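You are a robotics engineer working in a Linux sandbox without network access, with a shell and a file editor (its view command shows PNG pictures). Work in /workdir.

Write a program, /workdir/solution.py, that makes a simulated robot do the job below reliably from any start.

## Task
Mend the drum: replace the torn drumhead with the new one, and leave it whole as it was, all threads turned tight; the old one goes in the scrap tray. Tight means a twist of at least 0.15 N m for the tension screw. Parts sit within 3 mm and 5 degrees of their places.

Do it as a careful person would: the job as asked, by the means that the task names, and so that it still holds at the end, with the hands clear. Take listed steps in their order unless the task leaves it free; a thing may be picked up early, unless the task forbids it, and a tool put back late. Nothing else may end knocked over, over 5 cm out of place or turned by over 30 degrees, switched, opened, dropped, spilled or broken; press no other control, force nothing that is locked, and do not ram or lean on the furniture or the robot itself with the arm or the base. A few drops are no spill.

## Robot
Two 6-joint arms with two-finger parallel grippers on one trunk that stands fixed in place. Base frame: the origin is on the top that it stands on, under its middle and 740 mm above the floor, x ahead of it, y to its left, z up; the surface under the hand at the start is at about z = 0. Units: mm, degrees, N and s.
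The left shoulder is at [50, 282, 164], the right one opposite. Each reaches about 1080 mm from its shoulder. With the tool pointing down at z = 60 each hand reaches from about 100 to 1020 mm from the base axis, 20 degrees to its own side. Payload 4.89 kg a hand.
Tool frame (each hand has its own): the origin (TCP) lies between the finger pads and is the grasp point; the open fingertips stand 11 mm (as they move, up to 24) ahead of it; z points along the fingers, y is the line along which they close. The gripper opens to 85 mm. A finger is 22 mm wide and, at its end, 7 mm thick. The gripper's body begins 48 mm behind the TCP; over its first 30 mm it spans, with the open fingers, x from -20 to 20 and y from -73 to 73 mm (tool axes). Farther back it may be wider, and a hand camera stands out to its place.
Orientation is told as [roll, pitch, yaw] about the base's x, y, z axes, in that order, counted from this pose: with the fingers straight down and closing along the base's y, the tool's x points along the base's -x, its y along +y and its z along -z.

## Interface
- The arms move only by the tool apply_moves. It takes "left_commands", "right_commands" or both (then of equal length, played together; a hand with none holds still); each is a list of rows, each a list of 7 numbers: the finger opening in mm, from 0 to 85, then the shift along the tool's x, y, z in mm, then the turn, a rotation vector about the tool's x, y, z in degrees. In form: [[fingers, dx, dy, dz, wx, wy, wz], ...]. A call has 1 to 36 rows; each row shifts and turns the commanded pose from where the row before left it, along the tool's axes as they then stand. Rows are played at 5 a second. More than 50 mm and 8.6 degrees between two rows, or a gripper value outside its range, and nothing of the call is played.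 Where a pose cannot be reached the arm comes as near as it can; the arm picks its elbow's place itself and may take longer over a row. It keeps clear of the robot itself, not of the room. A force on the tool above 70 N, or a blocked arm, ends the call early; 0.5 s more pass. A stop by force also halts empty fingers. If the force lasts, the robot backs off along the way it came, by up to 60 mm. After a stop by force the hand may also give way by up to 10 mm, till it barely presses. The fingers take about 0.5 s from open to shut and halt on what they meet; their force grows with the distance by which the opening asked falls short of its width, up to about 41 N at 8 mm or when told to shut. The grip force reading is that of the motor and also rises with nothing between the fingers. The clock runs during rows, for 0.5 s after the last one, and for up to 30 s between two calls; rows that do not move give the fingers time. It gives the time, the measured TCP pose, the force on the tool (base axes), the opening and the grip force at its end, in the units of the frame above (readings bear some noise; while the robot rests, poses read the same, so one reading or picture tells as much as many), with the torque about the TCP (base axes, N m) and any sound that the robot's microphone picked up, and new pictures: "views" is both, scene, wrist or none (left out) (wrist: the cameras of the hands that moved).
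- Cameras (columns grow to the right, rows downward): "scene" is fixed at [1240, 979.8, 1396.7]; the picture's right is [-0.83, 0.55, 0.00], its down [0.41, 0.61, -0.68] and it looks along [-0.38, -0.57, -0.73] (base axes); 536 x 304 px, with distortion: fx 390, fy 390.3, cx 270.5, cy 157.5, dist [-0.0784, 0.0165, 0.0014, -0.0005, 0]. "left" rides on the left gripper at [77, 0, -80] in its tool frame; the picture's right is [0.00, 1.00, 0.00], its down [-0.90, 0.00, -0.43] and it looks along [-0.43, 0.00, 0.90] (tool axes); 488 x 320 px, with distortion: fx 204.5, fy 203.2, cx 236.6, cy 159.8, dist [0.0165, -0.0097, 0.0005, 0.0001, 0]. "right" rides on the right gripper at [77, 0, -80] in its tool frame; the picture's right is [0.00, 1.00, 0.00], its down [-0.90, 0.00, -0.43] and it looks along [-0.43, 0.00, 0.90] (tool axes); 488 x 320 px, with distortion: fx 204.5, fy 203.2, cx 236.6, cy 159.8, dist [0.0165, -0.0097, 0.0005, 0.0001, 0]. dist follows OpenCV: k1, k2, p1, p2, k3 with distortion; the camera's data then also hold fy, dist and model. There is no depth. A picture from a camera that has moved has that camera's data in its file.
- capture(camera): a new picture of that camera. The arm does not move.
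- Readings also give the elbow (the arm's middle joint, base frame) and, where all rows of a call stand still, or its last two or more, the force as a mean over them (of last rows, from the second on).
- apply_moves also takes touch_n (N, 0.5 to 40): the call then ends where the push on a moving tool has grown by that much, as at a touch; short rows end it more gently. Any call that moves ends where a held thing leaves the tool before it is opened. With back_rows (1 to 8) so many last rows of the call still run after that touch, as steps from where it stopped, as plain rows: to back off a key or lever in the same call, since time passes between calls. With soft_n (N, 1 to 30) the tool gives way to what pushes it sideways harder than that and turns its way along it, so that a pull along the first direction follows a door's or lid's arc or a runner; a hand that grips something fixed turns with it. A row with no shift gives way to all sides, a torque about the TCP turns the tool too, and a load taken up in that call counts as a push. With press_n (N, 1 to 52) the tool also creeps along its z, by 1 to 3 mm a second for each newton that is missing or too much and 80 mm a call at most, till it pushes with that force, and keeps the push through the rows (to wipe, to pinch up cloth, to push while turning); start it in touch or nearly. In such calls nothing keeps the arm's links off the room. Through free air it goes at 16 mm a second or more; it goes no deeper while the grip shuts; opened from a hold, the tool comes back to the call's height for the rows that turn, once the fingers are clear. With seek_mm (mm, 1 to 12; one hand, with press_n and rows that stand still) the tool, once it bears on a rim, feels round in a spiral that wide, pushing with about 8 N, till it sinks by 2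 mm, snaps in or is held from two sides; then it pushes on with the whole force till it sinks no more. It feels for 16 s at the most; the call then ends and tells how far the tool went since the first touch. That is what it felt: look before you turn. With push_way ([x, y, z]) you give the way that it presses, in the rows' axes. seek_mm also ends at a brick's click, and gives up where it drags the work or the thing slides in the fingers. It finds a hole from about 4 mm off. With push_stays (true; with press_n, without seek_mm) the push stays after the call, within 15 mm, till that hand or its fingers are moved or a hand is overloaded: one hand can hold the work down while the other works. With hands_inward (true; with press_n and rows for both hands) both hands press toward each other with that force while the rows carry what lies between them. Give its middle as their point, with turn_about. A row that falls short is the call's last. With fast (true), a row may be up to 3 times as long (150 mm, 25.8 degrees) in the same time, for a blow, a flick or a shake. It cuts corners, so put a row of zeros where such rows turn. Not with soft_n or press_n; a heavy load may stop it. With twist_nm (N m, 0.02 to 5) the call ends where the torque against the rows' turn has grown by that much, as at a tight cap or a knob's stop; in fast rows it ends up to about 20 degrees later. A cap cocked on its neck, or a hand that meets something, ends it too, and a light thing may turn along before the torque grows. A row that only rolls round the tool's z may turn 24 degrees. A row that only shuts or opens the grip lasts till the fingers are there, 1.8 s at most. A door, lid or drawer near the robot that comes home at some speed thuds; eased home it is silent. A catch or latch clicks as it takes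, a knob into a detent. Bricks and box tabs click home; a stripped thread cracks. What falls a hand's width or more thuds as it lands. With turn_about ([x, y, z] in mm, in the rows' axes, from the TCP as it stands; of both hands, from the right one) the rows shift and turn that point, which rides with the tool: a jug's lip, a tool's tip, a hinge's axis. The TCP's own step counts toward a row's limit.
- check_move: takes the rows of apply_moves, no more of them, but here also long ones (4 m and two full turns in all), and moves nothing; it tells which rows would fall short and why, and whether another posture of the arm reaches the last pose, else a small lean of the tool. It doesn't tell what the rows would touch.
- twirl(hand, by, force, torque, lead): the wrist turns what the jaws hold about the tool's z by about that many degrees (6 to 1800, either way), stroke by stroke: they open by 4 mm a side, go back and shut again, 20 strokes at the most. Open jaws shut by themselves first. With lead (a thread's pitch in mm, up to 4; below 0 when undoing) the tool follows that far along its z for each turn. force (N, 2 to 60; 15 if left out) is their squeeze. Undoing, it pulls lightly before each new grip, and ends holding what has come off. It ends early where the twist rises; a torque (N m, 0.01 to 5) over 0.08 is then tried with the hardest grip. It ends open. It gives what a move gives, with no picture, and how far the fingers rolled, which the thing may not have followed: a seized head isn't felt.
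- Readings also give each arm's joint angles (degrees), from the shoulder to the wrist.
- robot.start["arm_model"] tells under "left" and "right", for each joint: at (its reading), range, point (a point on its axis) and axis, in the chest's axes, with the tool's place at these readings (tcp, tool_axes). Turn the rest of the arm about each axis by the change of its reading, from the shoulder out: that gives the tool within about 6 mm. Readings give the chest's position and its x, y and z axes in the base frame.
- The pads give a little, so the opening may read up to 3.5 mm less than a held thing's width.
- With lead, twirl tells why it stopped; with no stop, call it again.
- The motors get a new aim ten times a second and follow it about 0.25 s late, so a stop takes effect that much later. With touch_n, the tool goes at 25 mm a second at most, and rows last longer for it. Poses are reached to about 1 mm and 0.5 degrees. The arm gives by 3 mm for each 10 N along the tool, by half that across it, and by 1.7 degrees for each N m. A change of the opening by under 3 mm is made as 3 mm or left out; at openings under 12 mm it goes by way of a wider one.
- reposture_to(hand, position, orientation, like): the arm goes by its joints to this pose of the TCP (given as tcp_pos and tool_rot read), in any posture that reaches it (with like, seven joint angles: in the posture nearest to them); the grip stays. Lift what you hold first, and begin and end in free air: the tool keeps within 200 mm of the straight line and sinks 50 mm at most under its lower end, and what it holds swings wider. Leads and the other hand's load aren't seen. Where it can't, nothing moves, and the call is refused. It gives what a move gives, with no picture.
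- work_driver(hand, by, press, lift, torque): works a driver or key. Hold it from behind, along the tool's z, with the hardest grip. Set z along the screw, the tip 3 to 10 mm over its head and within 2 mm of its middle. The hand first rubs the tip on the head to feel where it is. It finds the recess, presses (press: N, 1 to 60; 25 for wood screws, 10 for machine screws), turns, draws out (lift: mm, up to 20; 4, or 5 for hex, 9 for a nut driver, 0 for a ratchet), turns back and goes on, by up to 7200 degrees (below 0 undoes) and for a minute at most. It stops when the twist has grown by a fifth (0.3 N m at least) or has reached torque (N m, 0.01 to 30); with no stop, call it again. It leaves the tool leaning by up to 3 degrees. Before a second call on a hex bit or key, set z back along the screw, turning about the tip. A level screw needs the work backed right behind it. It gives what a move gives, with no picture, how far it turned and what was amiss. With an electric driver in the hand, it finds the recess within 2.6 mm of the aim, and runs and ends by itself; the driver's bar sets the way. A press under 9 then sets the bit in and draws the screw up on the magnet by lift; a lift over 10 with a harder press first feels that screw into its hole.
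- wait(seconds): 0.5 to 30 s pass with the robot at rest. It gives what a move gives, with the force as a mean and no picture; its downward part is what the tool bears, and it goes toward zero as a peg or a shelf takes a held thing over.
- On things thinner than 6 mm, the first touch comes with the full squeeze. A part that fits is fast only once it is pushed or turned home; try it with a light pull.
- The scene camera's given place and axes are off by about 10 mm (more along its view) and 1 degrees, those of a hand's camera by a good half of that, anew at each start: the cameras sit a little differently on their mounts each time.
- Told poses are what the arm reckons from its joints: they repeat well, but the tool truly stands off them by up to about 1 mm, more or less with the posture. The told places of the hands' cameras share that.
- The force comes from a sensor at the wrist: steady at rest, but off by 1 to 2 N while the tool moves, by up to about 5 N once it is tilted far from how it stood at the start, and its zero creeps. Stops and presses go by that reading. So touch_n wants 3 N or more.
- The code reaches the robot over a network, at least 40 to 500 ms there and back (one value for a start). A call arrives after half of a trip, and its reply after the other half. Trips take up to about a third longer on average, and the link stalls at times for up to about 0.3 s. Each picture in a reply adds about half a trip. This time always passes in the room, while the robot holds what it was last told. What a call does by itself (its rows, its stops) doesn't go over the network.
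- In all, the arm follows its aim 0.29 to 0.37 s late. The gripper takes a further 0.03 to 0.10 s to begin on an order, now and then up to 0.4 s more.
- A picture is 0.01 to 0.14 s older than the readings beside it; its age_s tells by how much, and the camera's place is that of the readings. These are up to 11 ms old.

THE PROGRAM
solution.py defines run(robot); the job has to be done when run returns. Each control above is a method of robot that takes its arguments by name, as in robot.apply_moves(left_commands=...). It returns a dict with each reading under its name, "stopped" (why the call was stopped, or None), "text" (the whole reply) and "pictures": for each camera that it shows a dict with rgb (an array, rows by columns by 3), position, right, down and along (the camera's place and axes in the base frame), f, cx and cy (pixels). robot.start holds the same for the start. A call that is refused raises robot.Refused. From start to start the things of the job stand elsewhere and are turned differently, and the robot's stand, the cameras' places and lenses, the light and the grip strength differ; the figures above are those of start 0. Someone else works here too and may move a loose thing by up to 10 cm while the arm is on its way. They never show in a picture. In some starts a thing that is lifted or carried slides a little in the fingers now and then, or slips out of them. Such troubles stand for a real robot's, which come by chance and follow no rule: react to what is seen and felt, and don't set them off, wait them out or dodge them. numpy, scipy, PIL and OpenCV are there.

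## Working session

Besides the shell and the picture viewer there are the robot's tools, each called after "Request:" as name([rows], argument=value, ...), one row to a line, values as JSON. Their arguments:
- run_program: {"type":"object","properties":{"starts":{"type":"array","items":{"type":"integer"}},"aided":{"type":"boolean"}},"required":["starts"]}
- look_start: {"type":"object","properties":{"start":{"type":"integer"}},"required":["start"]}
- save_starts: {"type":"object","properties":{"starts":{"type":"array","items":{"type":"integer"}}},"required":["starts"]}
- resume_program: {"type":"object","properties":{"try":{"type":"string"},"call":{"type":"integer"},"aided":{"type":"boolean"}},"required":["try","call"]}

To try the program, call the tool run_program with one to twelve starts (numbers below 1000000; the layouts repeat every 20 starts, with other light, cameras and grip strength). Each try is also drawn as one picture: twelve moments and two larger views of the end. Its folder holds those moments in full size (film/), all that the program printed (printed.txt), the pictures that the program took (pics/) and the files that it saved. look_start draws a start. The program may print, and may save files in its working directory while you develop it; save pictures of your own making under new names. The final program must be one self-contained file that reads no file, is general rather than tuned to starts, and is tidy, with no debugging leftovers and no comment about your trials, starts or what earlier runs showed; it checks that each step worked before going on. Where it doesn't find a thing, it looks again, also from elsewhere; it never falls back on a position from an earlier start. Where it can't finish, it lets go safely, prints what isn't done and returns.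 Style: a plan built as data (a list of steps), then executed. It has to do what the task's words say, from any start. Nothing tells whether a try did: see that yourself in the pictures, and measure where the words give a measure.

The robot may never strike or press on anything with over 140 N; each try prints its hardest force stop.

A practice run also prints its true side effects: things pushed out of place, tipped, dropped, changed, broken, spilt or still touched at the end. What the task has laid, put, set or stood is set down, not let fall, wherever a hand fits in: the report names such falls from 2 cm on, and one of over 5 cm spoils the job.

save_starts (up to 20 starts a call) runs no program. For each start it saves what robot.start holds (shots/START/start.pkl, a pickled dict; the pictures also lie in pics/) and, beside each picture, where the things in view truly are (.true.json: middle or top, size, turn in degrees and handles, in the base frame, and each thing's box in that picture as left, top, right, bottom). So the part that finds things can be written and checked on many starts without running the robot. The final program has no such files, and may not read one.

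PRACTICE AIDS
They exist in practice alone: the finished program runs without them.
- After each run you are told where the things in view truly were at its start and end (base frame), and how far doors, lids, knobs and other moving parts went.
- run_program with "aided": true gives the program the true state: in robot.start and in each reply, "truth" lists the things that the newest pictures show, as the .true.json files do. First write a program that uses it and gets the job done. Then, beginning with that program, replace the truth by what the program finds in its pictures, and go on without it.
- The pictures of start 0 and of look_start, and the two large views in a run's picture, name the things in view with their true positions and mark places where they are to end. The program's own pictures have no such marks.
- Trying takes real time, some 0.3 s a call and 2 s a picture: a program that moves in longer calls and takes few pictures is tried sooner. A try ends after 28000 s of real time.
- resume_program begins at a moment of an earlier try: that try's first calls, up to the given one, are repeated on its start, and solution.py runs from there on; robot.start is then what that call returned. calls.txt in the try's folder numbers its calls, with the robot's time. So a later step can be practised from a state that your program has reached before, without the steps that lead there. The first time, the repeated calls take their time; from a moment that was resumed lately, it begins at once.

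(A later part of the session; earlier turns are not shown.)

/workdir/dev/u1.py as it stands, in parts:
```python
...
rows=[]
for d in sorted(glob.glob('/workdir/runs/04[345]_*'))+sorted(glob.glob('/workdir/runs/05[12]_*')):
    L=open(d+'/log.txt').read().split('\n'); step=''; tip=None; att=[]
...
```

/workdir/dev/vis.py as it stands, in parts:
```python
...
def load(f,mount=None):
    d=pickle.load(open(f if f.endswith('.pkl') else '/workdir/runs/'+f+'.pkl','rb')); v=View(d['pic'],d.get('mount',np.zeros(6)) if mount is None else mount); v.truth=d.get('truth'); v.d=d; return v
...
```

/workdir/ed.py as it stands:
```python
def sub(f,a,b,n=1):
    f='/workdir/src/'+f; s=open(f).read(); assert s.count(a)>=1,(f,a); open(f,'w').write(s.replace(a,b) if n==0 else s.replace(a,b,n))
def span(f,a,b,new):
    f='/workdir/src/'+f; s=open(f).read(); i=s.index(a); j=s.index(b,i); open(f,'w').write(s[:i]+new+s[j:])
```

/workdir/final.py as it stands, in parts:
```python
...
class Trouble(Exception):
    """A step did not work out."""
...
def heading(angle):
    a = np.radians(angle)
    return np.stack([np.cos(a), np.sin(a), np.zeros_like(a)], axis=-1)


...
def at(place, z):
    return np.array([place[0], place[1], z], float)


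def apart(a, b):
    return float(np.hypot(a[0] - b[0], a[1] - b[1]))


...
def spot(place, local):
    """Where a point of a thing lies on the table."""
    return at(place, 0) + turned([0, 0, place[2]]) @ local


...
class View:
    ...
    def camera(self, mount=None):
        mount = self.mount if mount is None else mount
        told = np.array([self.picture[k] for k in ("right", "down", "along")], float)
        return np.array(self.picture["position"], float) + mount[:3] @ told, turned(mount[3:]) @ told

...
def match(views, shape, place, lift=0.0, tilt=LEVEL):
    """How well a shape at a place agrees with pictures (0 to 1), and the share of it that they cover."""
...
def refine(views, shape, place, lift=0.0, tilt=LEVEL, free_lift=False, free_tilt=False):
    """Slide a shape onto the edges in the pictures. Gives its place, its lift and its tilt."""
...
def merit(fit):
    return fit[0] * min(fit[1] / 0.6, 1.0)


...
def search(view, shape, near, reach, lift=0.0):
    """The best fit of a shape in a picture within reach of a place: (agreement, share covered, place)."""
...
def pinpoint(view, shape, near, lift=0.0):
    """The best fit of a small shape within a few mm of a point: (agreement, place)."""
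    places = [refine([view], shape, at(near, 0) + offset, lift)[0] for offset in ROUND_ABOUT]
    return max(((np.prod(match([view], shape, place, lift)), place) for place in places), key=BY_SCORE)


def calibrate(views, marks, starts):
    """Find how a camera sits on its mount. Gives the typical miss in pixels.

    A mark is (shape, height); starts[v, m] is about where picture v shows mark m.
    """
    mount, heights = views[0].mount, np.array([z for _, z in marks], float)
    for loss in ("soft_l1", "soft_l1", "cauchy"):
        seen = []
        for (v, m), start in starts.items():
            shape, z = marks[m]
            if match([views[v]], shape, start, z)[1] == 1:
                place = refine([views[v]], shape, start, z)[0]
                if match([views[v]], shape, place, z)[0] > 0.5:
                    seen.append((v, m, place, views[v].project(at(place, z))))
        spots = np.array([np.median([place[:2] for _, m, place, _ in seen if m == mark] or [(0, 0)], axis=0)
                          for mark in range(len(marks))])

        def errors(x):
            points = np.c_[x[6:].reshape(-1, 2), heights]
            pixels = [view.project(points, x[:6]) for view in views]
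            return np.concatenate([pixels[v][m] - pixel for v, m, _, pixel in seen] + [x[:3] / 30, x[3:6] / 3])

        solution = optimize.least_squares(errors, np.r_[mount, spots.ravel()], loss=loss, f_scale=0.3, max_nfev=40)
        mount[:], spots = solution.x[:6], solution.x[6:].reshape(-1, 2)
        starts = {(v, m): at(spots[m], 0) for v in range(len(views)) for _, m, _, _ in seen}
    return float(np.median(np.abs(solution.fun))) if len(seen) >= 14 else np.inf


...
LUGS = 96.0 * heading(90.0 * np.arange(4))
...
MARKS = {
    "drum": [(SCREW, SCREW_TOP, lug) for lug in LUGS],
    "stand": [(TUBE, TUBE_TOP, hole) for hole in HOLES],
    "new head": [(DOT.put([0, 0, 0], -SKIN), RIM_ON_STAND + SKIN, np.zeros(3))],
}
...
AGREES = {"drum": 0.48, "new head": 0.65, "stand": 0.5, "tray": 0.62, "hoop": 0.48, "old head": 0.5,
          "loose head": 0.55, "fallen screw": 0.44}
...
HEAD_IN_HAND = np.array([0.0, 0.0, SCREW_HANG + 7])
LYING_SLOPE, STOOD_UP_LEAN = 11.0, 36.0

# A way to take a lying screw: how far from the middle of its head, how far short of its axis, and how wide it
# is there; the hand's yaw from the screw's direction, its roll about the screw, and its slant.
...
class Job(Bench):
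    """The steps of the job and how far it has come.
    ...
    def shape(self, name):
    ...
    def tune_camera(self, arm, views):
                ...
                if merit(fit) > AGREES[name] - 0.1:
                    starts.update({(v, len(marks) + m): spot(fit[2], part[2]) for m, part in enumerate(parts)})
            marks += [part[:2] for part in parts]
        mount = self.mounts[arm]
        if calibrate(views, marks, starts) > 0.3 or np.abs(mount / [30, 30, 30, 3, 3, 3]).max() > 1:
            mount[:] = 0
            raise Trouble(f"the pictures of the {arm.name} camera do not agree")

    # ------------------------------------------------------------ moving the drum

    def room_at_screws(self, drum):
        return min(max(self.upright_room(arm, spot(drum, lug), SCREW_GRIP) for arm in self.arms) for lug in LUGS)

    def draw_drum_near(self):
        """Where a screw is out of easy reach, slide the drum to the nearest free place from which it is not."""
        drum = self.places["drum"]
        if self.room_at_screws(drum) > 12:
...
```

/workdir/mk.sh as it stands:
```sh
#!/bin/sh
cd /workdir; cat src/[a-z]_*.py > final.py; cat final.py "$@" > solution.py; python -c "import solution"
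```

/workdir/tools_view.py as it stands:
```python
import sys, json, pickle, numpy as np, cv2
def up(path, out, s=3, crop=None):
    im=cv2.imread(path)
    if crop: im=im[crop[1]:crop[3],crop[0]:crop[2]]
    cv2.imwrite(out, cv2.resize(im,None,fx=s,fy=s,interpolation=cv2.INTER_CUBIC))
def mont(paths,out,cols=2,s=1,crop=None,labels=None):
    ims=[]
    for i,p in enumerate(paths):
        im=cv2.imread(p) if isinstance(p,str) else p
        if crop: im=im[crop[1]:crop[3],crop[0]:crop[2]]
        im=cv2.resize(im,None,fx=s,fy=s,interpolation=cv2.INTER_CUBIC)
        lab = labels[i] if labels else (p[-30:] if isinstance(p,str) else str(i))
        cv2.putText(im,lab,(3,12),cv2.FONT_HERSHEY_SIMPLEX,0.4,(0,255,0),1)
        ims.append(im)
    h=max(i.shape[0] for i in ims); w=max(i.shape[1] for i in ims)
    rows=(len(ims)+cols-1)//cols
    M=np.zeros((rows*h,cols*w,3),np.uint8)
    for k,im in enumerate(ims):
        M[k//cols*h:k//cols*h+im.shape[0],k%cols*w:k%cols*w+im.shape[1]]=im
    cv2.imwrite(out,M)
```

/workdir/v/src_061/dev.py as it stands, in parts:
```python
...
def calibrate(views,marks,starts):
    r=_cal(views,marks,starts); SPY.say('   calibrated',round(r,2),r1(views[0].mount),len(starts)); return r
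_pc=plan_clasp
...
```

View /workdir/runs/061_start607/film.png

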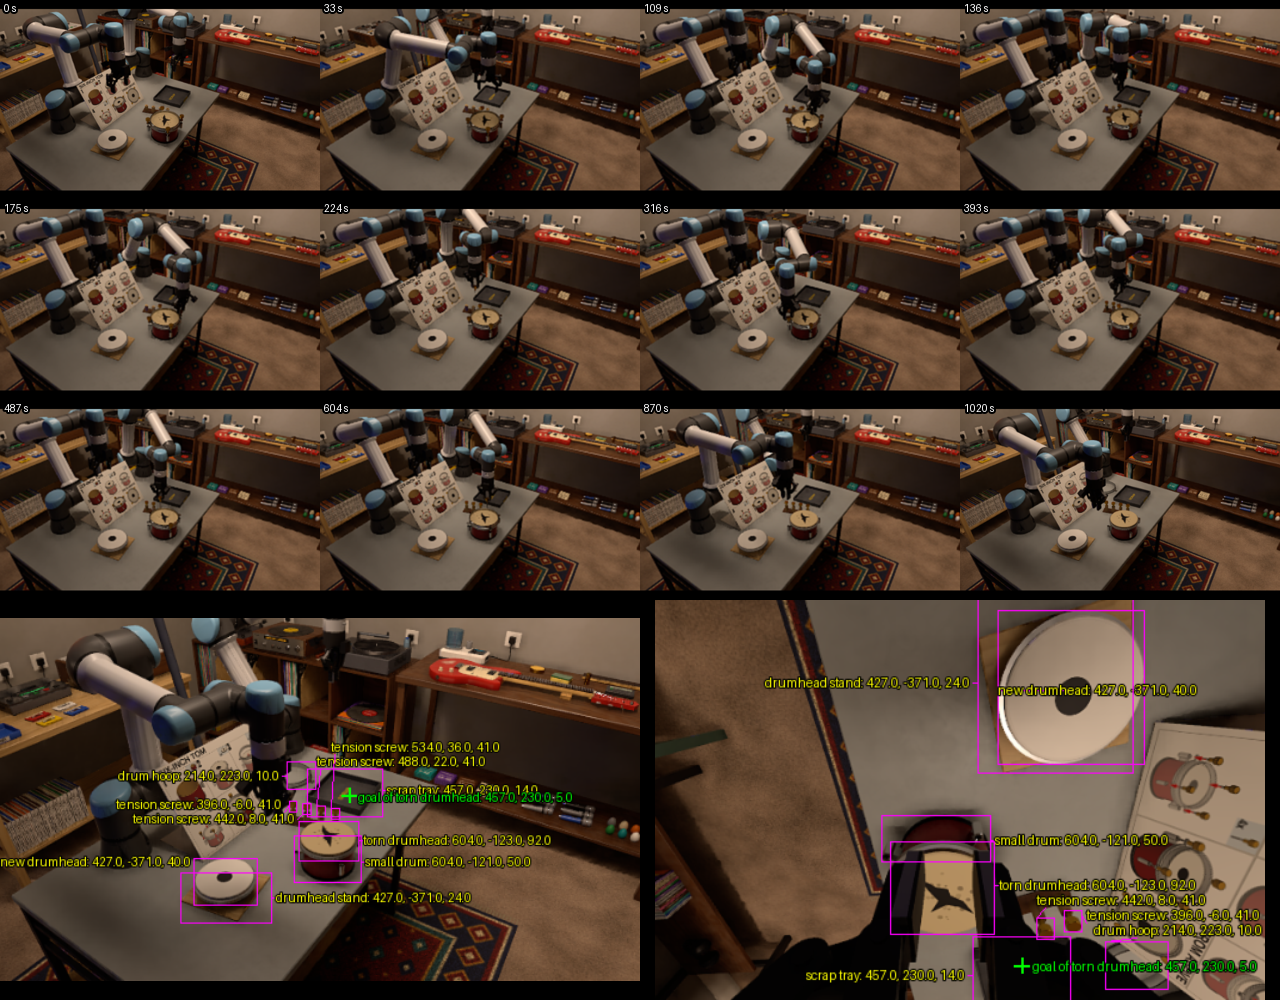

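```bash
cd /workdir; grep -h calibrated runs/061_start607/log.txt runs/056_start607/log.txt; for d in runs/061_*; do echo $d $(grep calibrated $d/log.txt | sed 's/calibrated//'); done; sed -n 1,32p runs/061_start607/log.txt | sed "s/('crew'[^)]*), //g" | cut -c1-130;  sed -n 1,32p runs/056_start607/log.txt | grep -v view| cut -c1-100
```

```text
   calibrated 0.11 [-6.5, 21.9, 18.7, -0.5, -0.2, -0.2] 35
   calibrated 0.08 [-3.5, 2.3, 3.0, 0.3, -0.1, -0.5] 32
   calibrated 0.06 [1.6, -2.9, 6.3, -0.4, 0.0, -0.2] 39
   calibrated 0.04 [-2.6, 1.6, 4.1, 0.3, 0.1, -0.4] 32
runs/061_start538 0.05 [-4.4, 2.2, 2.1, -0.1, 0.1, 0.2] 34 0.07 [2.6, -1.1, 1.5, 0.3, 0.2, -0.2] 33
runs/061_start607 0.11 [-6.5, 21.9, 18.7, -0.5, -0.2, -0.2] 35 0.08 [-3.5, 2.3, 3.0, 0.3, -0.1, -0.5] 32
runs/061_start608 0.08 [2.3, -3.7, 0.4, 0.5, -0.1, 0.1] 47 0.08 [-6.7, -2.1, -3.8, 0.6, 0.2, -0.2] 36
runs/061_start700 0.12 [3.1, -3.2, 13.0, 0.2, -0.7, 0.6] 39 0.16 [-6.2, -1.6, -2.2, 0.5, -0.1, -0.1] 37
runs/061_start701 0.06 [-1.1, 3.8, -5.7, -0.2, -0.1, 0.3] 32 0.06 [1.7, -1.4, -5.3, 0.7, -0.3, 0.2] 35
runs/061_start702 0.08 [-3.9, -7.5, 3.3, 0.5, -0.5, 0.2] 39 0.07 [-0.2, 1.1, -0.8, -0.2, -0.4, 0.2] 36
runs/061_start703 0.07 [-2.7, 4.1, 5.4, 0.2, -0.5, -0.1] 46 0.1 [-3.3, -2.8, -1.7, 0.3, 0.6, 0.3] 46
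runs/061_start704 0.06 [1.9, -3.5, -12.0, 0.2, -0.5, 0.0] 31 0.07 [2.7, 2.9, 5.5, -0.6, 0.6, 0.2] 36
runs/061_start705 0.1 [4.3, -2.0, 8.0, 0.1, 0.1, -0.5] 48 0.09 [2.5, 1.3, -5.2, 0.8, 0.8, 0.5] 43
runs/061_start706 0.11 [-2.8, -2.1, 1.4, 0.2, 0.3, 0.2] 48 0.07 [-1.1, -1.7, 2.0, -0.3, -0.1, 0.4] 42
runs/061_start709 0.06 [2.6, -0.4, 6.8, -0.1, -1.0, -0.6] 39 0.1 [4.5, 0.9, -3.3, 0.3, -0.5, -0.5] 38
runs/061_start710 0.08 [1.1, 2.3, 4.1, -0.1, 0.7, -0.2] 39 0.11 [-0.9, 2.6, 8.1, 0.3, -0.3, 0.2] 37
== STEP find the things call 0 
#1 t=1.9 l [369.6, 239.8, 420.2] [-0.2, -0.3, 0.1] F [-0.1, 0.5, 0.2] T [-0.05, -0.04, 0.0] o 85.1 0.1 
#1 t=1.9 r [369.5, -240.0, 419.5] [0.0, -0.1, 0.0] F [0.7, 0.1, 0.1] T [0.04, 0.09, -0.03] o 85.1 0.0 
#2 view v0002l [('drum', [619.0, -139.0, 50.0], 86.0, 0), ('new', [427.0, -371.0, 40.0], 100.0, 0), ('hoop', [619.0, -139.0, 102.0
#3 view v0003r [('drum', [619.0, -139.0, 50.0], 86.0, 0), ('new', [427.0, -371.0, 40.0], 100.0, 0), ('hoop', [619.0, -139.0, 102.0
#4 t=7.7 l [540.5, 220.3, 419.2] [0.0, 0.1, 0.1] F [-0.2, -0.1, 0.5] T [-0.01, -0.07, 0.01] o 85.1 0.1 
#4 t=7.7 r [541.2, -220.2, 419.6] [0.0, 0.2, 0.0] F [0.1, 0.7, -0.5] T [-0.09, -0.05, -0.01] o 85.1 0.1 
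#5 view v0005l [('drum', [619.0, -139.0, 50.0], 86.0, 0), ('new', [427.0, -371.0, 40.0], 100.0, 0), ('hoop', [619.0, -139.0, 102.0
#6 view v0006r [('drum', [619.0, -139.0, 50.0], 86.0, 0), ('new', [427.0, -371.0, 40.0], 100.0, 0), ('hoop', [619.0, -139.0, 102.0
#7 t=20.9 l [339.9, 327.9, 400.0] [-0.1, -0.2, 0.1] F [0.5, 0.2, 0.2] T [-0.03, 0.05, -0.01] o 85.1 0.0 
#8 t=24.9 r [605.8, -168.7, 288.8] [-0.3, 0.0, -120.9] F [0.1, 0.1, 0.1] T [0.0, 0.0, -0.02] o 85.1 0.1 
#9 view v0009r [('drum', [619.0, -139.0, 50.0], 86.0, 0), ('new', [427.0, -371.0, 40.0], 100.0, 0), ('hoop', [619.0, -139.0, 102.0
#10 t=26.4 r [598.3, -177.9, 230.0] [0.3, 0.1, -120.8] F [0.7, 0.2, 0.6] T [0.0, 0.09, -0.01] o 85.1 0.0 
#11 view v0011r [('drum', [619.0, -139.0, 50.0], 86.0, 0), ('new', [427.0, -371.0, 40.0], 100.0, 0), ('hoop', [619.0, -139.0, 102.
#12 t=33.1 r [613.7, -105.6, 288.1] [-0.2, 0.0, 104.6] F [0.3, 0.4, 0.0] T [-0.05, 0.01, -0.01] o 85.1 0.1 
#13 view v0013r [('drum', [619.0, -139.0, 50.0], 86.0, 0), ('new', [427.0, -371.0, 40.0], 100.0, 0), ('hoop', [619.0, -139.0, 102.
#14 t=35.4 r [583.7, -116.7, 229.8] [0.2, 0.0, 149.2] F [0.2, 0.1, 0.5] T [-0.01, -0.01, 0.0] o 85.1 0.0 
#15 view v0015r [('drum', [619.0, -139.0, 50.0], 86.0, 0), ('new', [427.0, -371.0, 40.0], 100.0, 0), ('hoop', [619.0, -139.0, 102.
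   calibrated 0.11 [-6.5, 21.9, 18.7, -0.5, -0.2, -0.2] 35
#16 t=48.1 r [340.4, -288.2, 400.0] [0.3, -0.1, -0.1] F [0.5, 0.4, -0.4] T [-0.06, 0.07, -0.04] o 85.1 0.0 
#17 t=53.2 l [587.9, -145.6, 288.7] [-0.3, 0.0, -170.2] F [-1.2, -0.1, 0.1] T [0.02, -0.21, 0.0] o 85.1 0.1 
#18 view v0018l [('drum', [619.0, -139.0, 50.0], 86.0, 0), ('new', [427.0, -371.0, 40.0], 100.0, 0), ('hoop', [619.0, -139.0, 102.
#19 t=56.5 l [629.4, -183.1, 229.6] [-0.3, 0.0, -79.8] F [0.0, 0.5, -0.1] T [-0.08, -0.01, 0.0] o 85.1 0.0 
#20 view v0020l [('drum', [619.0, -139.0, 50.0], 86.0, 0), ('new', [427.0, -371.0, 40.0], 100.0, 0), ('hoop', [619.0, -139.0, 102.
#21 t=59.8 l [655.0, -133.1, 289.8] [-0.2, 0.0, 10.0] F [-0.4, -0.5, 0.7] T [0.07, -0.08, 0.0] o 85.1 0.0 
#22 view v0022l [('drum', [619.0, -139.0, 50.0], 86.0, 0), ('new', [427.0, -371.0, 40.0], 100.0, 0), ('hoop', [619.0, -139.0, 102.
#23 t=63.3 l [614.7, -94.2, 230.3] [0.2, -0.2, 99.8] F [-0.3, 0.9, 0.0] T [-0.15, -0.06, 0.02] o 85.1 0.1 
#24 view v0024l [('drum', [619.0, -139.0, 50.0], 86.0, 0), ('new', [427.0, -371.0, 40.0], 100.0, 0), ('hoop', [619.0, -139.0, 102.
   calibrated 0.08 [-3.5, 2.3, 3.0, 0.3, -0.1, -0.5] 32
== STEP bring the drum within reach call 24 {'drum': [598.1, -159.8, 41.4], 'new head': [452.1, -378.5, 0.0], 'stand': [465.2, 13.
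#25 t=92.0 l [591.8, -128.5, 306.7] [0.0, -0.1, 99.8] F [-0.2, 0.3, 0.5] T [-0.05, -0.02, 0.0] o 85.1 0.0 
#26 view v0026l [('drum', [619.0, -139.0, 50.0], 86.0, 0), ('new', [427.0, -371.0, 40.0], 100.0, 0), ('hoop', [619.0, -139.0, 102.
== STEP find the things call 0 
#1 t=1.9 l [369.6, 239.8, 420.2] [-0.2, -0.3, 0.1] F [-0.1, 0.5, 0.2] T [-0.05, -0.04, 0.0] o 85.1 0
#1 t=1.9 r [369.5, -240.0, 419.5] [0.0, -0.1, 0.0] F [0.7, 0.1, 0.1] T [0.04, 0.09, -0.03] o 85.1 0.
#4 t=7.5 l [539.8, 220.1, 419.4] [0.0, 0.0, 0.1] F [-0.6, 0.4, 0.2] T [-0.06, -0.13, 0.01] o 85.1 0.
#4 t=7.5 r [540.2, -220.5, 419.6] [0.0, 0.0, 0.0] F [0.1, 0.2, -0.2] T [-0.04, -0.02, -0.01] o 85.1 
#7 t=16.4 l [340.9, 327.8, 400.0] [0.0, 0.0, 0.1] F [-0.3, -0.1, -0.5] T [0.01, -0.06, 0.02] o 85.1 
#8 t=20.4 r [604.8, -168.2, 289.4] [-0.1, 0.3, -120.8] F [0.2, 0.0, 0.3] T [0.01, 0.01, -0.02] o 85.
#10 t=21.8 r [600.0, -178.3, 230.2] [0.2, -0.3, -120.7] F [0.5, 0.3, 0.5] T [-0.02, 0.06, 0.0] o 85.
#12 t=28.5 r [614.2, -106.2, 288.3] [0.2, 0.1, 104.3] F [-0.1, 0.2, 0.0] T [-0.03, -0.04, -0.02] o 8
#14 t=30.7 r [583.4, -115.9, 229.4] [-0.2, 0.0, 149.1] F [0.6, 0.3, 0.4] T [-0.01, 0.06, -0.01] o 85
   calibrated 0.06 [1.6, -2.9, 6.3, -0.4, 0.0, -0.2] 39
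#16 t=39.2 r [339.4, -287.5, 399.7] [0.3, 0.0, -0.1] F [0.1, 0.2, -0.1] T [-0.01, -0.02, -0.03] o 85
#17 t=44.4 l [588.0, -145.0, 290.9] [0.0, 0.1, -170.3] F [0.0, 0.4, 0.1] T [-0.05, 0.0, 0.01] o 85.1
#19 t=47.6 l [630.0, -182.9, 230.3] [-0.1, 0.1, -79.9] F [-0.5, 0.4, 0.3] T [-0.06, -0.08, 0.0] o 85
#21 t=51.0 l [656.7, -133.0, 290.3] [0.2, 0.0, 9.8] F [-0.1, -0.3, 0.3] T [0.04, -0.04, 0.01] o 85.1
#23 t=54.3 l [614.4, -95.5, 229.9] [0.1, 0.1, 99.9] F [0.2, 0.2, -0.4] T [-0.01, 0.02, 0.01] o 85.1 
   calibrated 0.04 [-2.6, 1.6, 4.1, 0.3, 0.1, -0.4] 32
== STEP after survey call 24 
```

```bash
cd /workdir; cat > dev/u12.py <<'EOF'
from vis import *
import inspect
src=inspect.getsource(calibrate) if False else None
def setup(run,side):
    fs=[f for f in sorted(glob.glob(f'/workdir/runs/{run}/v00*{side}.pkl')) if pickle.load(open(f,'rb'))['step']=='find the things']
    mount=np.zeros(6); V=[load(f,mount) for f in fs]
    job=Job(Rb); job.places={k:v.copy() for k,v in V[-1].d['state']['places'].items()}
    return job,V
def starts_of(job,views):
    marks, starts = [], {}
    for name, parts in MARKS.items():
        for v, view in enumerate(views):
            fit = search(view, job.shape(name), job.places[name], 25)
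            if __name__=='__main__': print(name,v,np.round(fit[:2],2),fit[2])
            if merit(fit) > AGREES[name] - 0.1:
                starts.update({(v, len(marks) + m): spot(fit[2], part[2]) for m, part in enumerate(parts)})
        marks += [part[:2] for part in parts]
    return marks,starts
if __name__=='__main__':
    job,V=setup('061_start607','r'); print(job.places)
    marks,starts=starts_of(job,V)
    _ls=optimize.least_squares
    def ls(f,x,**k):
        s=_ls(f,x,**k); fr=sys._getframe(1).f_locals; seen=fr['seen']
        print(k['loss'],s.nfev,s.x[:6],'cost',s.cost)
        for (v,m,p,_),e in zip(seen,s.fun[:-6].reshape(-1,2)): print('   ',v,m,p[:2],e,end=';' if m%4<3 else '\n')
        print()
        return s
    optimize.least_squares=ls
    print(calibrate(V,marks,starts))
EOF
cd dev; python u12.py
```

```text
{'drum': array([ 622.01, -139.  ,   42.25]), 'new head': array([ 428.44, -377.7 ,    0.  ]), 'stand': array([416.08,  -1.08,  18.11]), 'tray': array([450.7 , 232.25,   6.  ]), 'leaflet': array([ 198.04, -114.2 ,   -0.49])}
drum 0 [0. 0.] [ 622.01 -139.     42.25]
drum 1 [0.73 0.75] [ 621.87 -138.83   42.78]
drum 2 [0.62 0.93] [ 617.67 -144.1    40.4 ]
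drum 3 [0.64 0.69] [ 613.35 -138.6    42.27]
drum 4 [0.55 0.96] [ 617.52 -133.51   40.74]
drum 5 [0.67 0.69] [ 619.9  -134.48   42.53]
stand 0 [0.46 1.  ] [423.12   0.8   18.  ]
stand 1 [0.63 0.75] [420.4   -0.12  17.8 ]
stand 2 [0.54 0.97] [454.24  13.32  17.19]
stand 3 [0.36 0.95] [412.1    0.85  17.52]
stand 4 [0.71 0.11] [456.7   18.41  17.35]
stand 5 [0. 0.] [416.08  -1.08  18.11]
new head 0 [0.91 1.  ] [ 431.63 -376.48    0.  ]
new head 1 [0.93 0.84] [ 428.44 -377.7     0.  ]
new head 2 [0. 0.] [ 428.44 -377.7     0.  ]
new head 3 [0. 0.] [ 428.44 -377.7     0.  ]
new head 4 [0.8  0.16] [ 423.32 -372.47    0.  ]
new head 5 [0.62 0.58] [ 417.93 -376.65    0.  ]
soft_l1 39 [  4.67 -14.03 -12.17   4.75   0.46   0.56] cost 19.865311272432145
    1 1 [559.18 -64.79] [  0.27 -14.23];    1 2 [ 550.86 -204.46] [  1.09 -14.91];    2 3 [ 681.19 -217.68] [-0.  0.]
    3 1 [548.3  -65.88] [ 0.23 -0.05];    4 0 [693.5  -69.56] [ 0.31 -5.78];    4 2 [ 543.52 -202.46] [-0.15 -0.32];    5 0 [692.47 -69.22] [-0.28  0.07];    0 5 [399.13  -7.26] [-0.07 -0.19];    0 6 [445.42   8.23] [-1.82  0.19];    0 7 [492.48  22.95] [-3.07 -0.13]
    1 5 [396.2  -8.5] [4.06 3.7 ];    1 6 [442.68   6.8 ] [1.76 5.39];    1 7 [489.33  21.32] [0.05 6.14]
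    2 4 [386.22  -8.23] [0. 0.];    2 5 [432.66   6.  ] [-0.    0.32];    2 6 [479.87  20.64] [-0.43  0.42];    2 7 [526.9   35.51] [-0.3   0.04]
    0 8 [ 431.75 -376.82] [ 0.25 -4.08];    1 8 [ 428.22 -377.65] [-0.19  0.29];
soft_l1 20 [-4.94 17.97 18.09  0.15 -0.04 -0.09] cost 0.29132382532174417
    0 5 [421.36  -0.65] [0.21 0.  ];    0 6 [470.22  17.51] [-0.22  0.02];    0 8 [ 459.23 -382.66] [-0.   -0.07];    1 8 [ 448.46 -380.01] [0.   0.05];    2 3 [ 684.02 -227.73] [0. 0.]
    2 5 [422.11  -0.24] [0.08 0.05];    2 6 [472.16  13.69] [-0.08 -0.04];    2 4 [370.77 -14.42] [ 0. -0.];    3 1 [548.47 -64.  ] [-0. -0.];    4 2 [ 539.38 -201.47] [0. 0.];    5 0 [692.93 -68.18] [-0. -0.];
cauchy 18 [-6.48 21.92 18.72 -0.5  -0.17 -0.2 ] cost 0.5039306502197548
    0 5 [422.49 -15.8 ] [ 0.09 -0.01];    0 6 [468.19  -0.56] [-0.02 -0.01];    0 8 [ 454.18 -378.86] [-0.14 -0.04];    1 5 [422.86 -16.6 ] [0.   0.09];    1 6 [468.45  -1.52] [-0.06 -0.07];    1 8 [ 453.93 -378.86] [0.11 0.02];    2 5 [421.9  -15.56] [0.45 0.03];    2 6 [467.83  -1.21] [ 0.29 -0.06];    2 3 [ 663.36 -232.28] [0.22 0.16]
    2 4 [376.35 -29.49] [ 0.35 -0.12];    2 1 [535.29 -87.06] [-0.23 -0.33];    3 5 [423.24 -15.56] [-0.16  0.05];    3 6 [468.98  -1.1 ] [-0.13 -0.  ];    3 3 [ 663.96 -232.18] [-0.13 -0.12]
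    3 4 [377.8  -29.18] [-0.15  0.11];    3 1 [535.89 -86.19] [0.12 0.12];    4 2 [ 544.87 -176.55] [0. 0.];    5 0 [671.71 -56.9 ] [ 0. -0.];
0.10642056958248247
```

```bash
cd /workdir; grep -h calibrated runs/*/log.txt | python -c "
import sys,re,numpy as np
R=[eval(re.search(r'\[.*\]',l).group(0)) for l in sys.stdin]; R=np.unique(np.round(R,0),axis=0) if 0 else np.array(R); print(len(R)); print(np.std(R,0).round(2)); print(np.percentile(np.abs(R),[50,90,99,100],axis=0).round(1)); print(R[np.abs(R[:,:2]).max(1)>11])"; grep -l 'do not agree' runs/*/printed.txt; nproc; grep -l calibrated runs/*/log.txt | wc -l; grep -h calibrated runs/*/log.txt | awk '{print $NF}' | sort -n | uniq -c | head -12 | tr '\n' ';'
```

```text
239
[4.07 3.77 9.46 0.39 0.51 0.38]
[[ 2.4  2.3  4.2  0.3  0.2  0.2]
 [ 5.3  5.4 11.5  0.8  0.6  0.6]
 [ 9.7  9.6 21.4  1.2  1.   1. ]
 [36.1 21.9 95.6  1.2  5.8  1.9]]
[[36.1 18.8 42.6 -0.3  5.8  1.9]
 [12.7  1.6 -0.8  0.4 -0.4  0.4]
 [-6.5 21.9 18.7 -0.5 -0.2 -0.2]]
runs/032_start109/printed.txt
runs/048_start400/printed.txt
2
119
      1 16;      1 20;      1 21;      1 23;      1 24;      1 27;      1 31;      7 32;      2 33;      3 34;     12 35;     27 36;
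```

```bash
cd /workdir; cat > dev/u13.py <<'EOF'
"""calibration regression: u13.py variant nseeds"""
from vis import *
import os
def sets():
    out=[]
    for f in sorted(glob.glob('/workdir/runs/*/log.txt')):
        d=os.path.dirname(f); names=[]; n=0
        for l in open(f):
            m=re.match(r'#\d+ view (v\d+[lr])',l)
            if m: names.append(m.group(1))
            if 'calibrated' in l and n<2:
                side=names[-1][-1]; vs=[f'{d}/{x}.pkl' for x in names if x[-1]==side]; n+=1
                if len(vs)>=6 and len(vs)<=8 and all(map(os.path.exists,vs)): out.append((d[14:]+side,vs,np.array(eval(re.search(r'\[.*\]',l).group(0)))))
    return out
def old(job,views):
    marks, starts = [], {}
    for name, parts in MARKS.items():
        for v, view in enumerate(views):
            fit = search(view, job.shape(name), job.places[name], 25)
            if merit(fit) > AGREES[name] - 0.1:
                starts.update({(v, len(marks) + m): spot(fit[2], part[2]) for m, part in enumerate(parts)})
        marks += [part[:2] for part in parts]
    return calibrate(views, marks, starts)<0.3
def new(job,views):
    class A: name='x'; mid_yaw=staticmethod(lambda p:0)
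    job.mounts[A]=views[0].mount; rest=iter(views[-4:]); job.look=lambda *a:next(rest)
    try: job.tune_camera(A,views[:-4]); return True
    except Trouble: return False
def work(a):
    (name,fs,logged),variant,seed=a
    mount=np.zeros(6); V=[load(f,mount) for f in fs]; st=V[-1].d.get('state')
    if not st or not st.get('places') or 'drum' not in st['places']: return None
    job=Job(Rb); job.places={k:v.copy() for k,v in st['places'].items()}
    if seed:
        rng=np.random.default_rng(seed*1000+sum(map(ord,name))); mount[:]=logged-rng.normal(0,1,6)*[4.5,4.5,8,.55,.55,.55]
        job.places['stand']+=rng.choice([-46.7,0,46.7])*heading(job.places['stand'][2])
    t=time.process_time(); ok=globals()[variant](job,V); t=time.process_time()-t
    def top(v,m):
        pos,rot=v.camera(m); p0,r0=v.camera(logged); P=at(job.places['drum'],110)+LUGS; ray=(P-p0)@r0.T@rot
        return (pos+ray*((110-pos[2])/ray[:,2:]))-P
    err=max(np.abs(top(v,mount)).max() for v in V[-4::2])
    return name,seed,ok,round(float(err),1),mount.round(1),logged,t
if __name__=='__main__':
    S=sets(); step=int(sys.argv[3]) if len(sys.argv)>3 else 1
    S=[s for i,s in enumerate(S) if i%step==0 or s[0] in('061_start607r','032_start109l','032_start109r')]
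    with ProcessPoolExecutor(2) as ex: R=[r for r in ex.map(work,[(s,sys.argv[1],k) for k in eval(sys.argv[2]) for s in S]) if r]
    print(len(R),'ok',sum(r[2] for r in R),'err pct',np.percentile([r[3] for r in R if r[2]],[50,90,98,100]),'cpu',np.mean([r[6] for r in R]))
    for r in R:
        if not r[2] or r[3]>2: print(*r[:6])
EOF
cd dev; time python u13.py old '[0,1]' 3
```

```text
162 ok 159 err pct [ 0.2   0.4   0.58 28.3 ] cpu 4.49331766762963
032_start109r 0 False 0.7 [ 0.  -0.4 95.  -0.2 -0.1  1.1] [ 0.  -0.4 95.6 -0.2 -0.1  1. ]
023_start29l 1 True 26.0 [ 3.1 17.  11.5  0.8  1.6  1.1] [ 0.1  0.9 -9.9  0.8  0.6 -0.1]
032_start109r 1 False 84.7 [-0. -0.  0. -0.  0. -0.] [ 0.  -0.4 95.6 -0.2 -0.1  1. ]
043_start209l 1 True 25.3 [-31.1   1.1 -23.4  -1.4  -4.4  -1.3] [-2.8  1.5  1.8  0.7 -0.2 -0. ]
061_start607r 1 True 28.3 [ 1.3 -3.7  6.7 -0.3  0.  -0.2] [-6.5 21.9 18.7 -0.5 -0.2 -0.2]
061_start704l 1 False 0.3 [ 3.1  2.8  5.5 -0.6  0.6  0.2] [ 2.7  2.9  5.5 -0.6  0.6  0.2]
real	6m13.376s
user	12m12.574s
sys	0m2.491s
```

```bash
cd /workdir; cat > /tmp/e5.py <<'EOF'
from ed import *
span('f_job.py','''        marks, starts = [], {}
        for name, parts in MARKS.items():''','''    # ------------------------------------------------------------ moving the drum''','''        self.calibrate_on(views, ("drum", "new head"), 40)
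        miss, mount = self.calibrate_on(views, ("drum", "new head", "stand"), 8), self.mounts[arm]
        if miss > 0.3 or np.abs(mount / MOUNT_PLAY).max() > 1:
            mount[:] = 0
            raise Trouble(f"the pictures of the {arm.name} camera do not agree")

    def calibrate_on(self, views, names, slack):
        """Calibrate a camera on the marks of some things, in the pictures that agree on where each thing is.

        The stand's row of holes can be mistaken by one hole, so it is of use only once the mount is roughly known.
        """
        marks, starts = [], {}
        for name in names:
            fits = [search(view, self.shape(name), self.places[name], 25) for view in views]
            for v, fit in enumerate(fits):
                if merit(fit) > AGREES[name] - 0.1 and apart(fit[2], max(fits, key=merit)[2]) < slack:
                    starts.update({(v, len(marks) + m): spot(fit[2], part[2]) for m, part in enumerate(MARKS[name])})
            marks += [part[:2] for part in MARKS[name]]
        return calibrate(views, marks, starts)

''')
sub('f_job.py','LYING_SLOPE, STOOD_UP_LEAN = 11.0, 36.0\n','LYING_SLOPE, STOOD_UP_LEAN = 11.0, 36.0\nMOUNT_PLAY = (17, 17, 27, 2.5, 2.5, 2.5)\n')
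sub('c_vision.py','''                place = refine([views[v]], shape, start, z)[0]
                if match([views[v]], shape, place, z)[0] > 0.5:
''','''                agreement, place = pinpoint(views[v], shape, start, z)
                if agreement > 0.5:
''')
EOF
PYTHONPATH=$PYTHONPATH:dev:. python /tmp/e5.py; ./mk.sh; awk 'length>120' final.py; cp v/solution_061.py solution.py; cd dev; time timeout 570 python u13.py new '[1]' 6
```

```text
real	9m30.025s
user	0m0.564s
sys	0m0.081s
```

```bash
cd /workdir; pkill -f u13.py; cat > /tmp/e6.py <<'EOF'
from ed import *
sub('c_vision.py','''                agreement, place = pinpoint(views[v], shape, start, z)
                if agreement > 0.5:
''','''                place = refine([views[v]], shape, start, z)[0]
                if match([views[v]], shape, place, z)[0] > 0.5:
''')
EOF
PYTHONPATH=$PYTHONPATH:dev:. python /tmp/e6.py; diff src/c_vision.py v/src_061/c_vision.py; cd dev; cat > u14.py <<'EOF'
import u13,vis
from u13 import *
S={s[0]:s for s in sets()}
_c=vis.calibrate
def cal(views,marks,starts):
    r=_c(views,marks,starts); print('    ',len(starts),round(r,2),views[0].mount); return r
vis.calibrate=cal
for n,seed in (('061_start607r',0),('023_start29l',1),('043_start209l',1),('061_start704l',1),('032_start109r',0)):
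    print(work((S[n],'new',seed)))
EOF
time python u14.py
```

```text
     23 inf [ 1.82 -4.42  8.2  -0.32  0.09 -0.07]
     39 0.12 [ 1.51 -3.34  6.91 -0.33  0.05 -0.18]
('061_start607r', 0, True, 28.1, array([ 1.5, -3.3,  6.9, -0.3,  0. , -0.2]), array([-6.5, 21.9, 18.7, -0.5, -0.2, -0.2]), 9.150137156)
     26 0.09 [ 0.4   1.36 -8.59  0.55  0.67  0.17]
     42 0.12 [ 0.14  0.91 -9.53  0.76  0.65 -0.02]
('023_start29l', 1, True, 0.5, array([ 0.1,  0.9, -9.5,  0.8,  0.6, -0. ]), array([ 0.1,  0.9, -9.9,  0.8,  0.6, -0.1]), 10.159156462999999)
     10 0.09 [-2.54  2.22  2.63  0.47 -0.24  0.27]
     38 0.07 [-2.82  1.54  1.89  0.7  -0.2  -0.05]
('043_start209l', 1, True, 0.2, array([-2.8,  1.5,  1.9,  0.7, -0.2, -0.1]), array([-2.8,  1.5,  1.8,  0.7, -0.2, -0. ]), 9.162488146000001)
     12 inf [ 1.75  2.61  2.09 -0.16  0.46 -0.48]
     32 0.07 [ 2.64  3.04  5.38 -0.6   0.55  0.23]
('061_start704l', 1, True, 0.2, array([ 2.6,  3. ,  5.4, -0.6,  0.6,  0.2]), array([ 2.7,  2.9,  5.5, -0.6,  0.6,  0.2]), 7.8922430369999965)
     8 inf [ -1.11   0.73 -11.83  -0.04  -0.31   0.1 ]
     36 0.08 [ -1.4    0.73 -12.2   -0.02  -0.34   0.07]
('032_start109r', 0, True, 95.3, array([ -1.4,   0.7, -12.2,  -0. ,  -0.3,   0.1]), array([ 0. , -0.4, 95.6, -0.2, -0.1,  1. ]), 9.509923291999996)
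real	0m47.355s
user	0m47.151s
sys	0m0.182s
```

```bash
cd /workdir/dev; nohup python u13.py new '[2]' 1 > /tmp/u13_new.txt 2>&1 &
cd /workdir/dev; sed "s#sorted(glob.glob('/workdir/runs/04\[345\]_\*'))+sorted(glob.glob('/workdir/runs/05\[12\]_\*'))#sorted(glob.glob('/workdir/runs/059_*'))+sorted(glob.glob('/workdir/runs/06[1-9]_*'))#" u1.py > u1b.py; python u1b.py; cd ..; grep -n -B7 -A8 'met something on its way' runs/061_start700/log.txt | sed "s/('t[^)]*), //g" | cut -c1-330; grep -h '!!' runs/061_*/log.txt | grep -v TROUBLE | cut -c1-220 | head -20
```

```text
52 attempts; first 48 first ok 45
err mean [ 0.16 -0.21] sd [0.96 0.89]
tart608 1 0 67.6 True 67.5 False 0.2 -0.3 0.3
tart608 1 1 67.8 True 67.6 False -0.2 -0.5 0.5
tart608 1 2 66.2 False 62.400000000000006 True 2.5 -2.0 3.2
tart608 3 0 68.9 True 66.19999999999999 False -0.0 1.2 1.2
tart703 4 0 73.4 True 69.30000000000001 False -0.2 0.5 0.6
tart703 4 1 72.4 True 69.1 False -0.4 0.3 0.5
tart703 4 2 68.5 True 66.30000000000001 True -1.0 2.4 2.7
ok: touch z [64.  65.4 66.9 69.6 70.9] err [0.3 0.4 1.2 2.3 3.2] after turn [62.4  64.7  66.2  66.94 69.5 ]
654-== STEP run screw 3 down call 494 
655-#495 t=1284.9 l [592.2, -110.6, 311.7] [0.1, -0.1, -38.9] F [-0.2, -0.1, -0.3] T [0.0, 0.0, -0.01] o 38.1 0.1 
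656-#496 view v0496l [('drum', [579.0, -78.0, 50.0], 94.0, 0), ('new', [579.0, -77.0, 92.0], 85.0, 0), ('hoop', [578.0, -77.0, 102.0], 94.0, 0), ('crew', [506.0, -15.0, 99.0], 153.0, 0), ('crew', [516.0, -150.0, 99.0], 144.0, 0), ('crew', [651.0, -141.0, 94.0], -176.0, 0), ('crew', [642.0, -5.0, 99.0], 155.0, 0), ('tand', [467.0
657-   fit 150 0.82 0.97 [579.3, -77.1, -40.9] was [578.7, -76.4, -41.5]
658-   pin 24 0.6 [506.3, -13.7] off [-0.4, 0.6]
659-#497 t=1291.7 l [495.7, -28.7, 230.0] [0.1, 0.1, 133.7] F [-0.1, -0.5, -0.4] T [0.06, 0.03, 0.01] o 38.1 0.1 
660-#498 t=1295.9 l [499.8, -22.2, 155.3] [0.0, -0.1, 131.4] F [-0.2, 0.0, 0.9] T [-0.02, 0.02, 0.01] o 38.1 0.0 {'touch_n': 5.0} stopped in row 2 (left hand): TOUCH
661:!! TROUBLE Trouble('the left hand met something on its way down')
662-#499 t=1297.5 l [499.5, -21.8, 200.2] [0.1, -0.1, 131.4] F [-0.4, 0.4, 0.0] T [-0.07, -0.02, -0.01] o 38.1 0.1 
663-#500 t=1298.6 r [339.7, -287.6, 398.4] [-0.1, -0.1, -0.1] F [-0.3, 0.55, -0.23] T [-0.07, 0.01, -0.01] o 21.9 0.1 
664-#501 t=1300.4 l [558.5, -52.9, 312.2] [0.1, -0.1, 131.4] F [0.1, 0.3, -0.4] T [-0.08, 0.04, -0.01] o 38.1 0.1 
665-#502 view v0502l [('drum', [579.0, -78.0, 50.0], 94.0, 0), ('new', [579.0, -77.0, 92.0], 85.0, 0), ('hoop', [578.0, -77.0, 102.0], 94.0, 0), ('crew', [506.0, -15.0, 99.0], 153.0, 0), ('crew', [516.0, -150.0, 99.0], 144.0, 0), ('crew', [651.0, -141.0, 94.0], -176.0, 0), ('crew', [642.0, -5.0, 99.0], 155.0, 0), ('tand', [467.0
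666-   fit 150 0.78 0.97 [579.4, -77.7, -41.0] was [579.3, -77.1, -40.9]
667-   pin 24 0.79 [506.4, -14.4] off [-0.5, 0.2]
668-#503 t=1303.5 l [506.9, -14.1, 230.1] [0.0, 0.2, 128.0] F [-0.1, 0.1, 0.2] T [-0.03, 0.02, 0.02] o 38.1 0.0 
669-#504 t=1307.9 l [506.7, -14.3, 141.4] [0.0, 0.1, 128.0] F [-0.1, -0.3, 0.8] T [0.02, 0.02, 0.02] o 38.1 0.1 {'touch_n': 5.0}
#310 t=861.0 l [174.8, 208.7, 38.3] [-0.3, 0.1, -43.1] F [0.3, 0.1, 0.8] T [-0.02, 0.06, 0.01] o 24.8 0.1 {'touch_n': 5.0} !! left hand out of reach, approached as far as the arm can: row 1 (row 1: the arm would meet the
#313 t=866.0 r [337.9, -370.3, 65.3] [-0.1, -0.2, -13.5] F [-0.3, 0.0, 0.3] T [0.0, -0.03, -0.01] o 0.0 37.3  !! stopped in row 6 (right hand): the held thing left the tool
```

```bash
sleep 570; cat /tmp/u13_new.txt
```

```text
(no output)
```

```bash
for i in $(seq 57); do pgrep -f u13.py >/dev/null || break; sleep 10; done; cat /tmp/u13_new.txt
```

```text
237 ok 236 err pct [ 0.3   0.4   1.13 95.3 ] cpu 8.181006807236287
018_start8l 2 True 34.4 [-1.  -0.3  6.9  0.7  0.  -0.5] [36.1 18.8 42.6 -0.3  5.8  1.9]
023_start21l 2 True 3.5 [ 3.   2.4 11.2  0.9  0.9 -0.4] [-1.5  0.2  9.1  1.   0.2 -0.1]
032_start107l 2 False 12.5 [0. 0. 0. 0. 0. 0.] [1.4 4.5 9.5 0.6 0.1 0.7]
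032_start109r 2 True 95.3 [ -1.2   0.6 -12.4   0.   -0.3   0.1] [ 0.  -0.4 95.6 -0.2 -0.1  1. ]
061_start607r 2 True 28.2 [ 1.4 -3.5  6.9 -0.3  0.  -0.2] [-6.5 21.9 18.7 -0.5 -0.2 -0.2]
```

```bash
cd /workdir/dev; cat > u14.py <<'EOF'
import u13,vis
from u13 import *
S={s[0]:s for s in sets()}
_c=vis.calibrate
_ls=optimize.least_squares
def ls(f,x,**k):
    s=_ls(f,x,**k); seen=sys._getframe(1).f_locals['seen']
    print('       ',k['loss'],s.nfev,s.x[:6],round(s.cost,1),' '.join(f'{v}:{m}' for v,m,*_ in seen)); return s
optimize.least_squares=ls
def cal(views,marks,starts):
    r=_c(views,marks,starts); print('    ',len(starts),round(r,2),views[0].mount); return r
vis.calibrate=cal
for n,seed in eval(sys.argv[1]):
    print([round(load(f).d['pose'][5]) for f in S[n][1]]); print(work((S[n],'new',seed)))
EOF
time python u14.py "(('023_start21l',2),('023_start21l',0),('032_start107l',2),('032_start107l',0))"; grep -h calibrated ../runs/*_start21/log.txt ../runs/*_start107/log.txt
```

```text
[0, 0, -176, -176, 94, 94]
        soft_l1 16 [ 2.95  1.41 10.92  1.16  0.84 -0.35] 0.2 2:2 2:3 3:3 4:1 4:2 5:2
        soft_l1 30 [ 3.04  2.58 13.66  0.66  0.81 -0.3 ] 0.3 0:2 1:2 2:2 2:3 3:3 4:2 4:1 5:2
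        cauchy 6 [ 2.83  2.78 13.34  0.62  0.76 -0.3 ] 0.2 0:2 1:2 2:2 2:3 3:3 4:2 4:1 5:2
     22 inf [ 2.83  2.78 13.34  0.62  0.76 -0.3 ]
        soft_l1 18 [ 2.24  3.33 10.13  0.73  0.71 -0.36] 0.5 2:2 3:3 4:1 4:2 5:2 0:5 0:6 0:7 0:8 1:5 1:6 1:7 1:8 2:5 2:6 2:7 2:8 3:5 3:6
        soft_l1 9 [ 2.33  1.64 11.66  0.84  0.79 -0.2 ] 1.6 0:2 0:5 0:6 0:7 0:8 1:2 1:5 1:6 1:7 1:8 2:2 2:3 2:5 2:6 2:7 2:8 3:3 3:5 3:6 4:2 4:1 5:2
        cauchy 8 [ 2.99  2.37 11.23  0.88  0.89 -0.42] 0.9 0:2 0:5 0:6 0:7 0:8 1:2 1:5 1:6 1:7 1:8 2:2 2:5 2:6 2:7 2:8 2:3 3:5 3:6 3:3 4:2 4:1 5:2
     38 0.09 [ 2.99  2.37 11.23  0.88  0.89 -0.42]
('023_start21l', 2, True, 3.5, array([ 3. ,  2.4, 11.2,  0.9,  0.9, -0.4]), array([-1.5,  0.2,  9.1,  1. ,  0.2, -0.1]), 4.368960062999999)
[0, 0, -176, -176, 94, 94]
        soft_l1 25 [ 1.75  4.8  12.8   0.23  0.56 -0.26] 0.2 1:2 2:2 3:2 4:1 4:2 5:2
        soft_l1 11 [ 1.71  3.23 12.1   0.59  0.56 -0.37] 0.2 0:2 1:2 2:2 4:2 4:1 5:2
        cauchy 6 [ 1.94  3.12 12.21  0.61  0.6  -0.37] 0.1 0:2 1:2 2:2 4:2 4:1 5:2
     22 inf [ 1.94  3.12 12.21  0.61  0.6  -0.37]
        soft_l1 15 [ 3.27  2.69 11.26  0.81  0.9  -0.34] 0.6 2:2 2:3 3:3 4:1 4:2 5:2 0:5 0:6 0:7 0:8 1:5 1:6 1:7 1:8 2:5 2:6 2:7 2:8 3:5 3:6
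        soft_l1 7 [ 2.19  1.64 11.65  0.84  0.77 -0.2 ] 1.6 0:2 0:5 0:6 0:7 0:8 1:2 1:5 1:6 1:7 1:8 2:2 2:3 2:5 2:6 2:7 2:8 3:3 3:5 3:6 4:2 4:1 5:2
        cauchy 17 [ 2.93  2.33 11.08  0.9   0.88 -0.43] 0.9 0:2 0:5 0:6 0:7 0:8 1:2 1:5 1:6 1:7 1:8 2:2 2:5 2:6 2:7 2:8 2:3 3:5 3:6 3:3 4:2 4:1 5:2
     38 0.09 [ 2.93  2.33 11.08  0.9   0.88 -0.43]
('023_start21l', 0, True, 3.5, array([ 2.9,  2.3, 11.1,  0.9,  0.9, -0.4]), array([-1.5,  0.2,  9.1,  1. ,  0.2, -0.1]), 4.351743036)
[0, 0, -170, -81, 10, 99]
        soft_l1 35 [-0.  0. -0.  0.  0.  0.] 0.0 1:3
        soft_l1 30 [ 1.39 -0.93  1.08  0.17 -0.33  0.57] 0.0 1:3 4:3
        cauchy 4 [ 1.22 -0.92  1.1   0.14 -0.33  0.6 ] 0.0 1:3 4:3
     20 inf [ 1.22 -0.92  1.1   0.14 -0.33  0.6 ]
        soft_l1 33 [ 0. -0.  0. -0. -0. -0.] 0.0 3:2 2:6 2:7 2:8
        soft_l1 25 [ 1.07  8.99  2.44  0.29 -0.02 -0.01] 0.0 2:2 2:6 2:7 2:8 3:2
        cauchy 33 [ 0.13  5.55  6.17  0.74 -0.19  0.14] 0.1 0:6 0:7 2:2 2:6 2:7 2:8 3:2 5:2
     8 inf [ 0.13  5.55  6.17  0.74 -0.19  0.14]
('032_start107l', 2, False, 12.5, array([0., 0., 0., 0., 0., 0.]), array([1.4, 4.5, 9.5, 0.6, 0.1, 0.7]), 4.2824176309999995)
[0, 0, -170, -81, 10, 99]
        soft_l1 40 [ 0.08  5.42  8.57  0.54 -0.27  0.48] 0.2 1:3 2:1 2:2 3:2 4:0 4:3 5:2
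        soft_l1 29 [ 1.08  3.86 12.21  0.58  0.05  0.56] 0.2 1:3 2:3 2:1 2:2 3:2 4:3 4:1 4:0 5:2 5:0
        cauchy 22 [ 1.19  4.31 12.41  0.48  0.08  0.61] 0.1 1:3 2:3 2:1 2:2 3:2 4:3 4:1 4:0 5:2 5:0
     20 inf [ 1.19  4.31 12.41  0.48  0.08  0.61]
        soft_l1 12 [1.   4.72 9.45 0.61 0.03 0.62] 0.7 1:3 2:1 2:2 2:3 3:2 4:0 4:1 4:3 5:0 5:2 0:5 0:6 0:7 0:8 1:5 1:6 1:7 1:8 2:6 2:7 2:8 4:8
        soft_l1 5 [1.1  4.66 9.36 0.62 0.04 0.63] 0.7 0:5 0:6 0:7 0:8 1:3 1:5 1:6 1:7 1:8 2:3 2:1 2:2 2:6 2:7 2:8 3:2 4:3 4:1 4:0 4:8 5:2 5:0
        cauchy 7 [1.39 4.46 9.55 0.64 0.1  0.66] 0.5 0:5 0:6 0:7 0:8 1:5 1:6 1:7 1:8 1:3 2:6 2:7 2:8 2:3 2:1 2:2 3:2 4:8 4:3 4:1 4:0 5:2 5:0
     36 0.06 [1.39 4.46 9.55 0.64 0.1  0.66]
('032_start107l', 0, True, 0.3, array([1.4, 4.5, 9.5, 0.6, 0.1, 0.7]), array([1.4, 4.5, 9.5, 0.6, 0.1, 0.7]), 4.690071426999998)
   calibrated 0.07 [5.2, 1.7, -1.6, 0.3, -0.1, 0.1] 39
   calibrated 0.09 [-1.5, 0.2, 9.1, 1.0, 0.2, -0.1] 38
   calibrated 0.11 [2.7, 3.0, -6.8, 0.2, -0.1, 0.1] 43
   calibrated 0.07 [1.4, 4.5, 9.5, 0.6, 0.1, 0.7] 36
real	0m18.541s
user	0m18.503s
sys	0m0.132s
```

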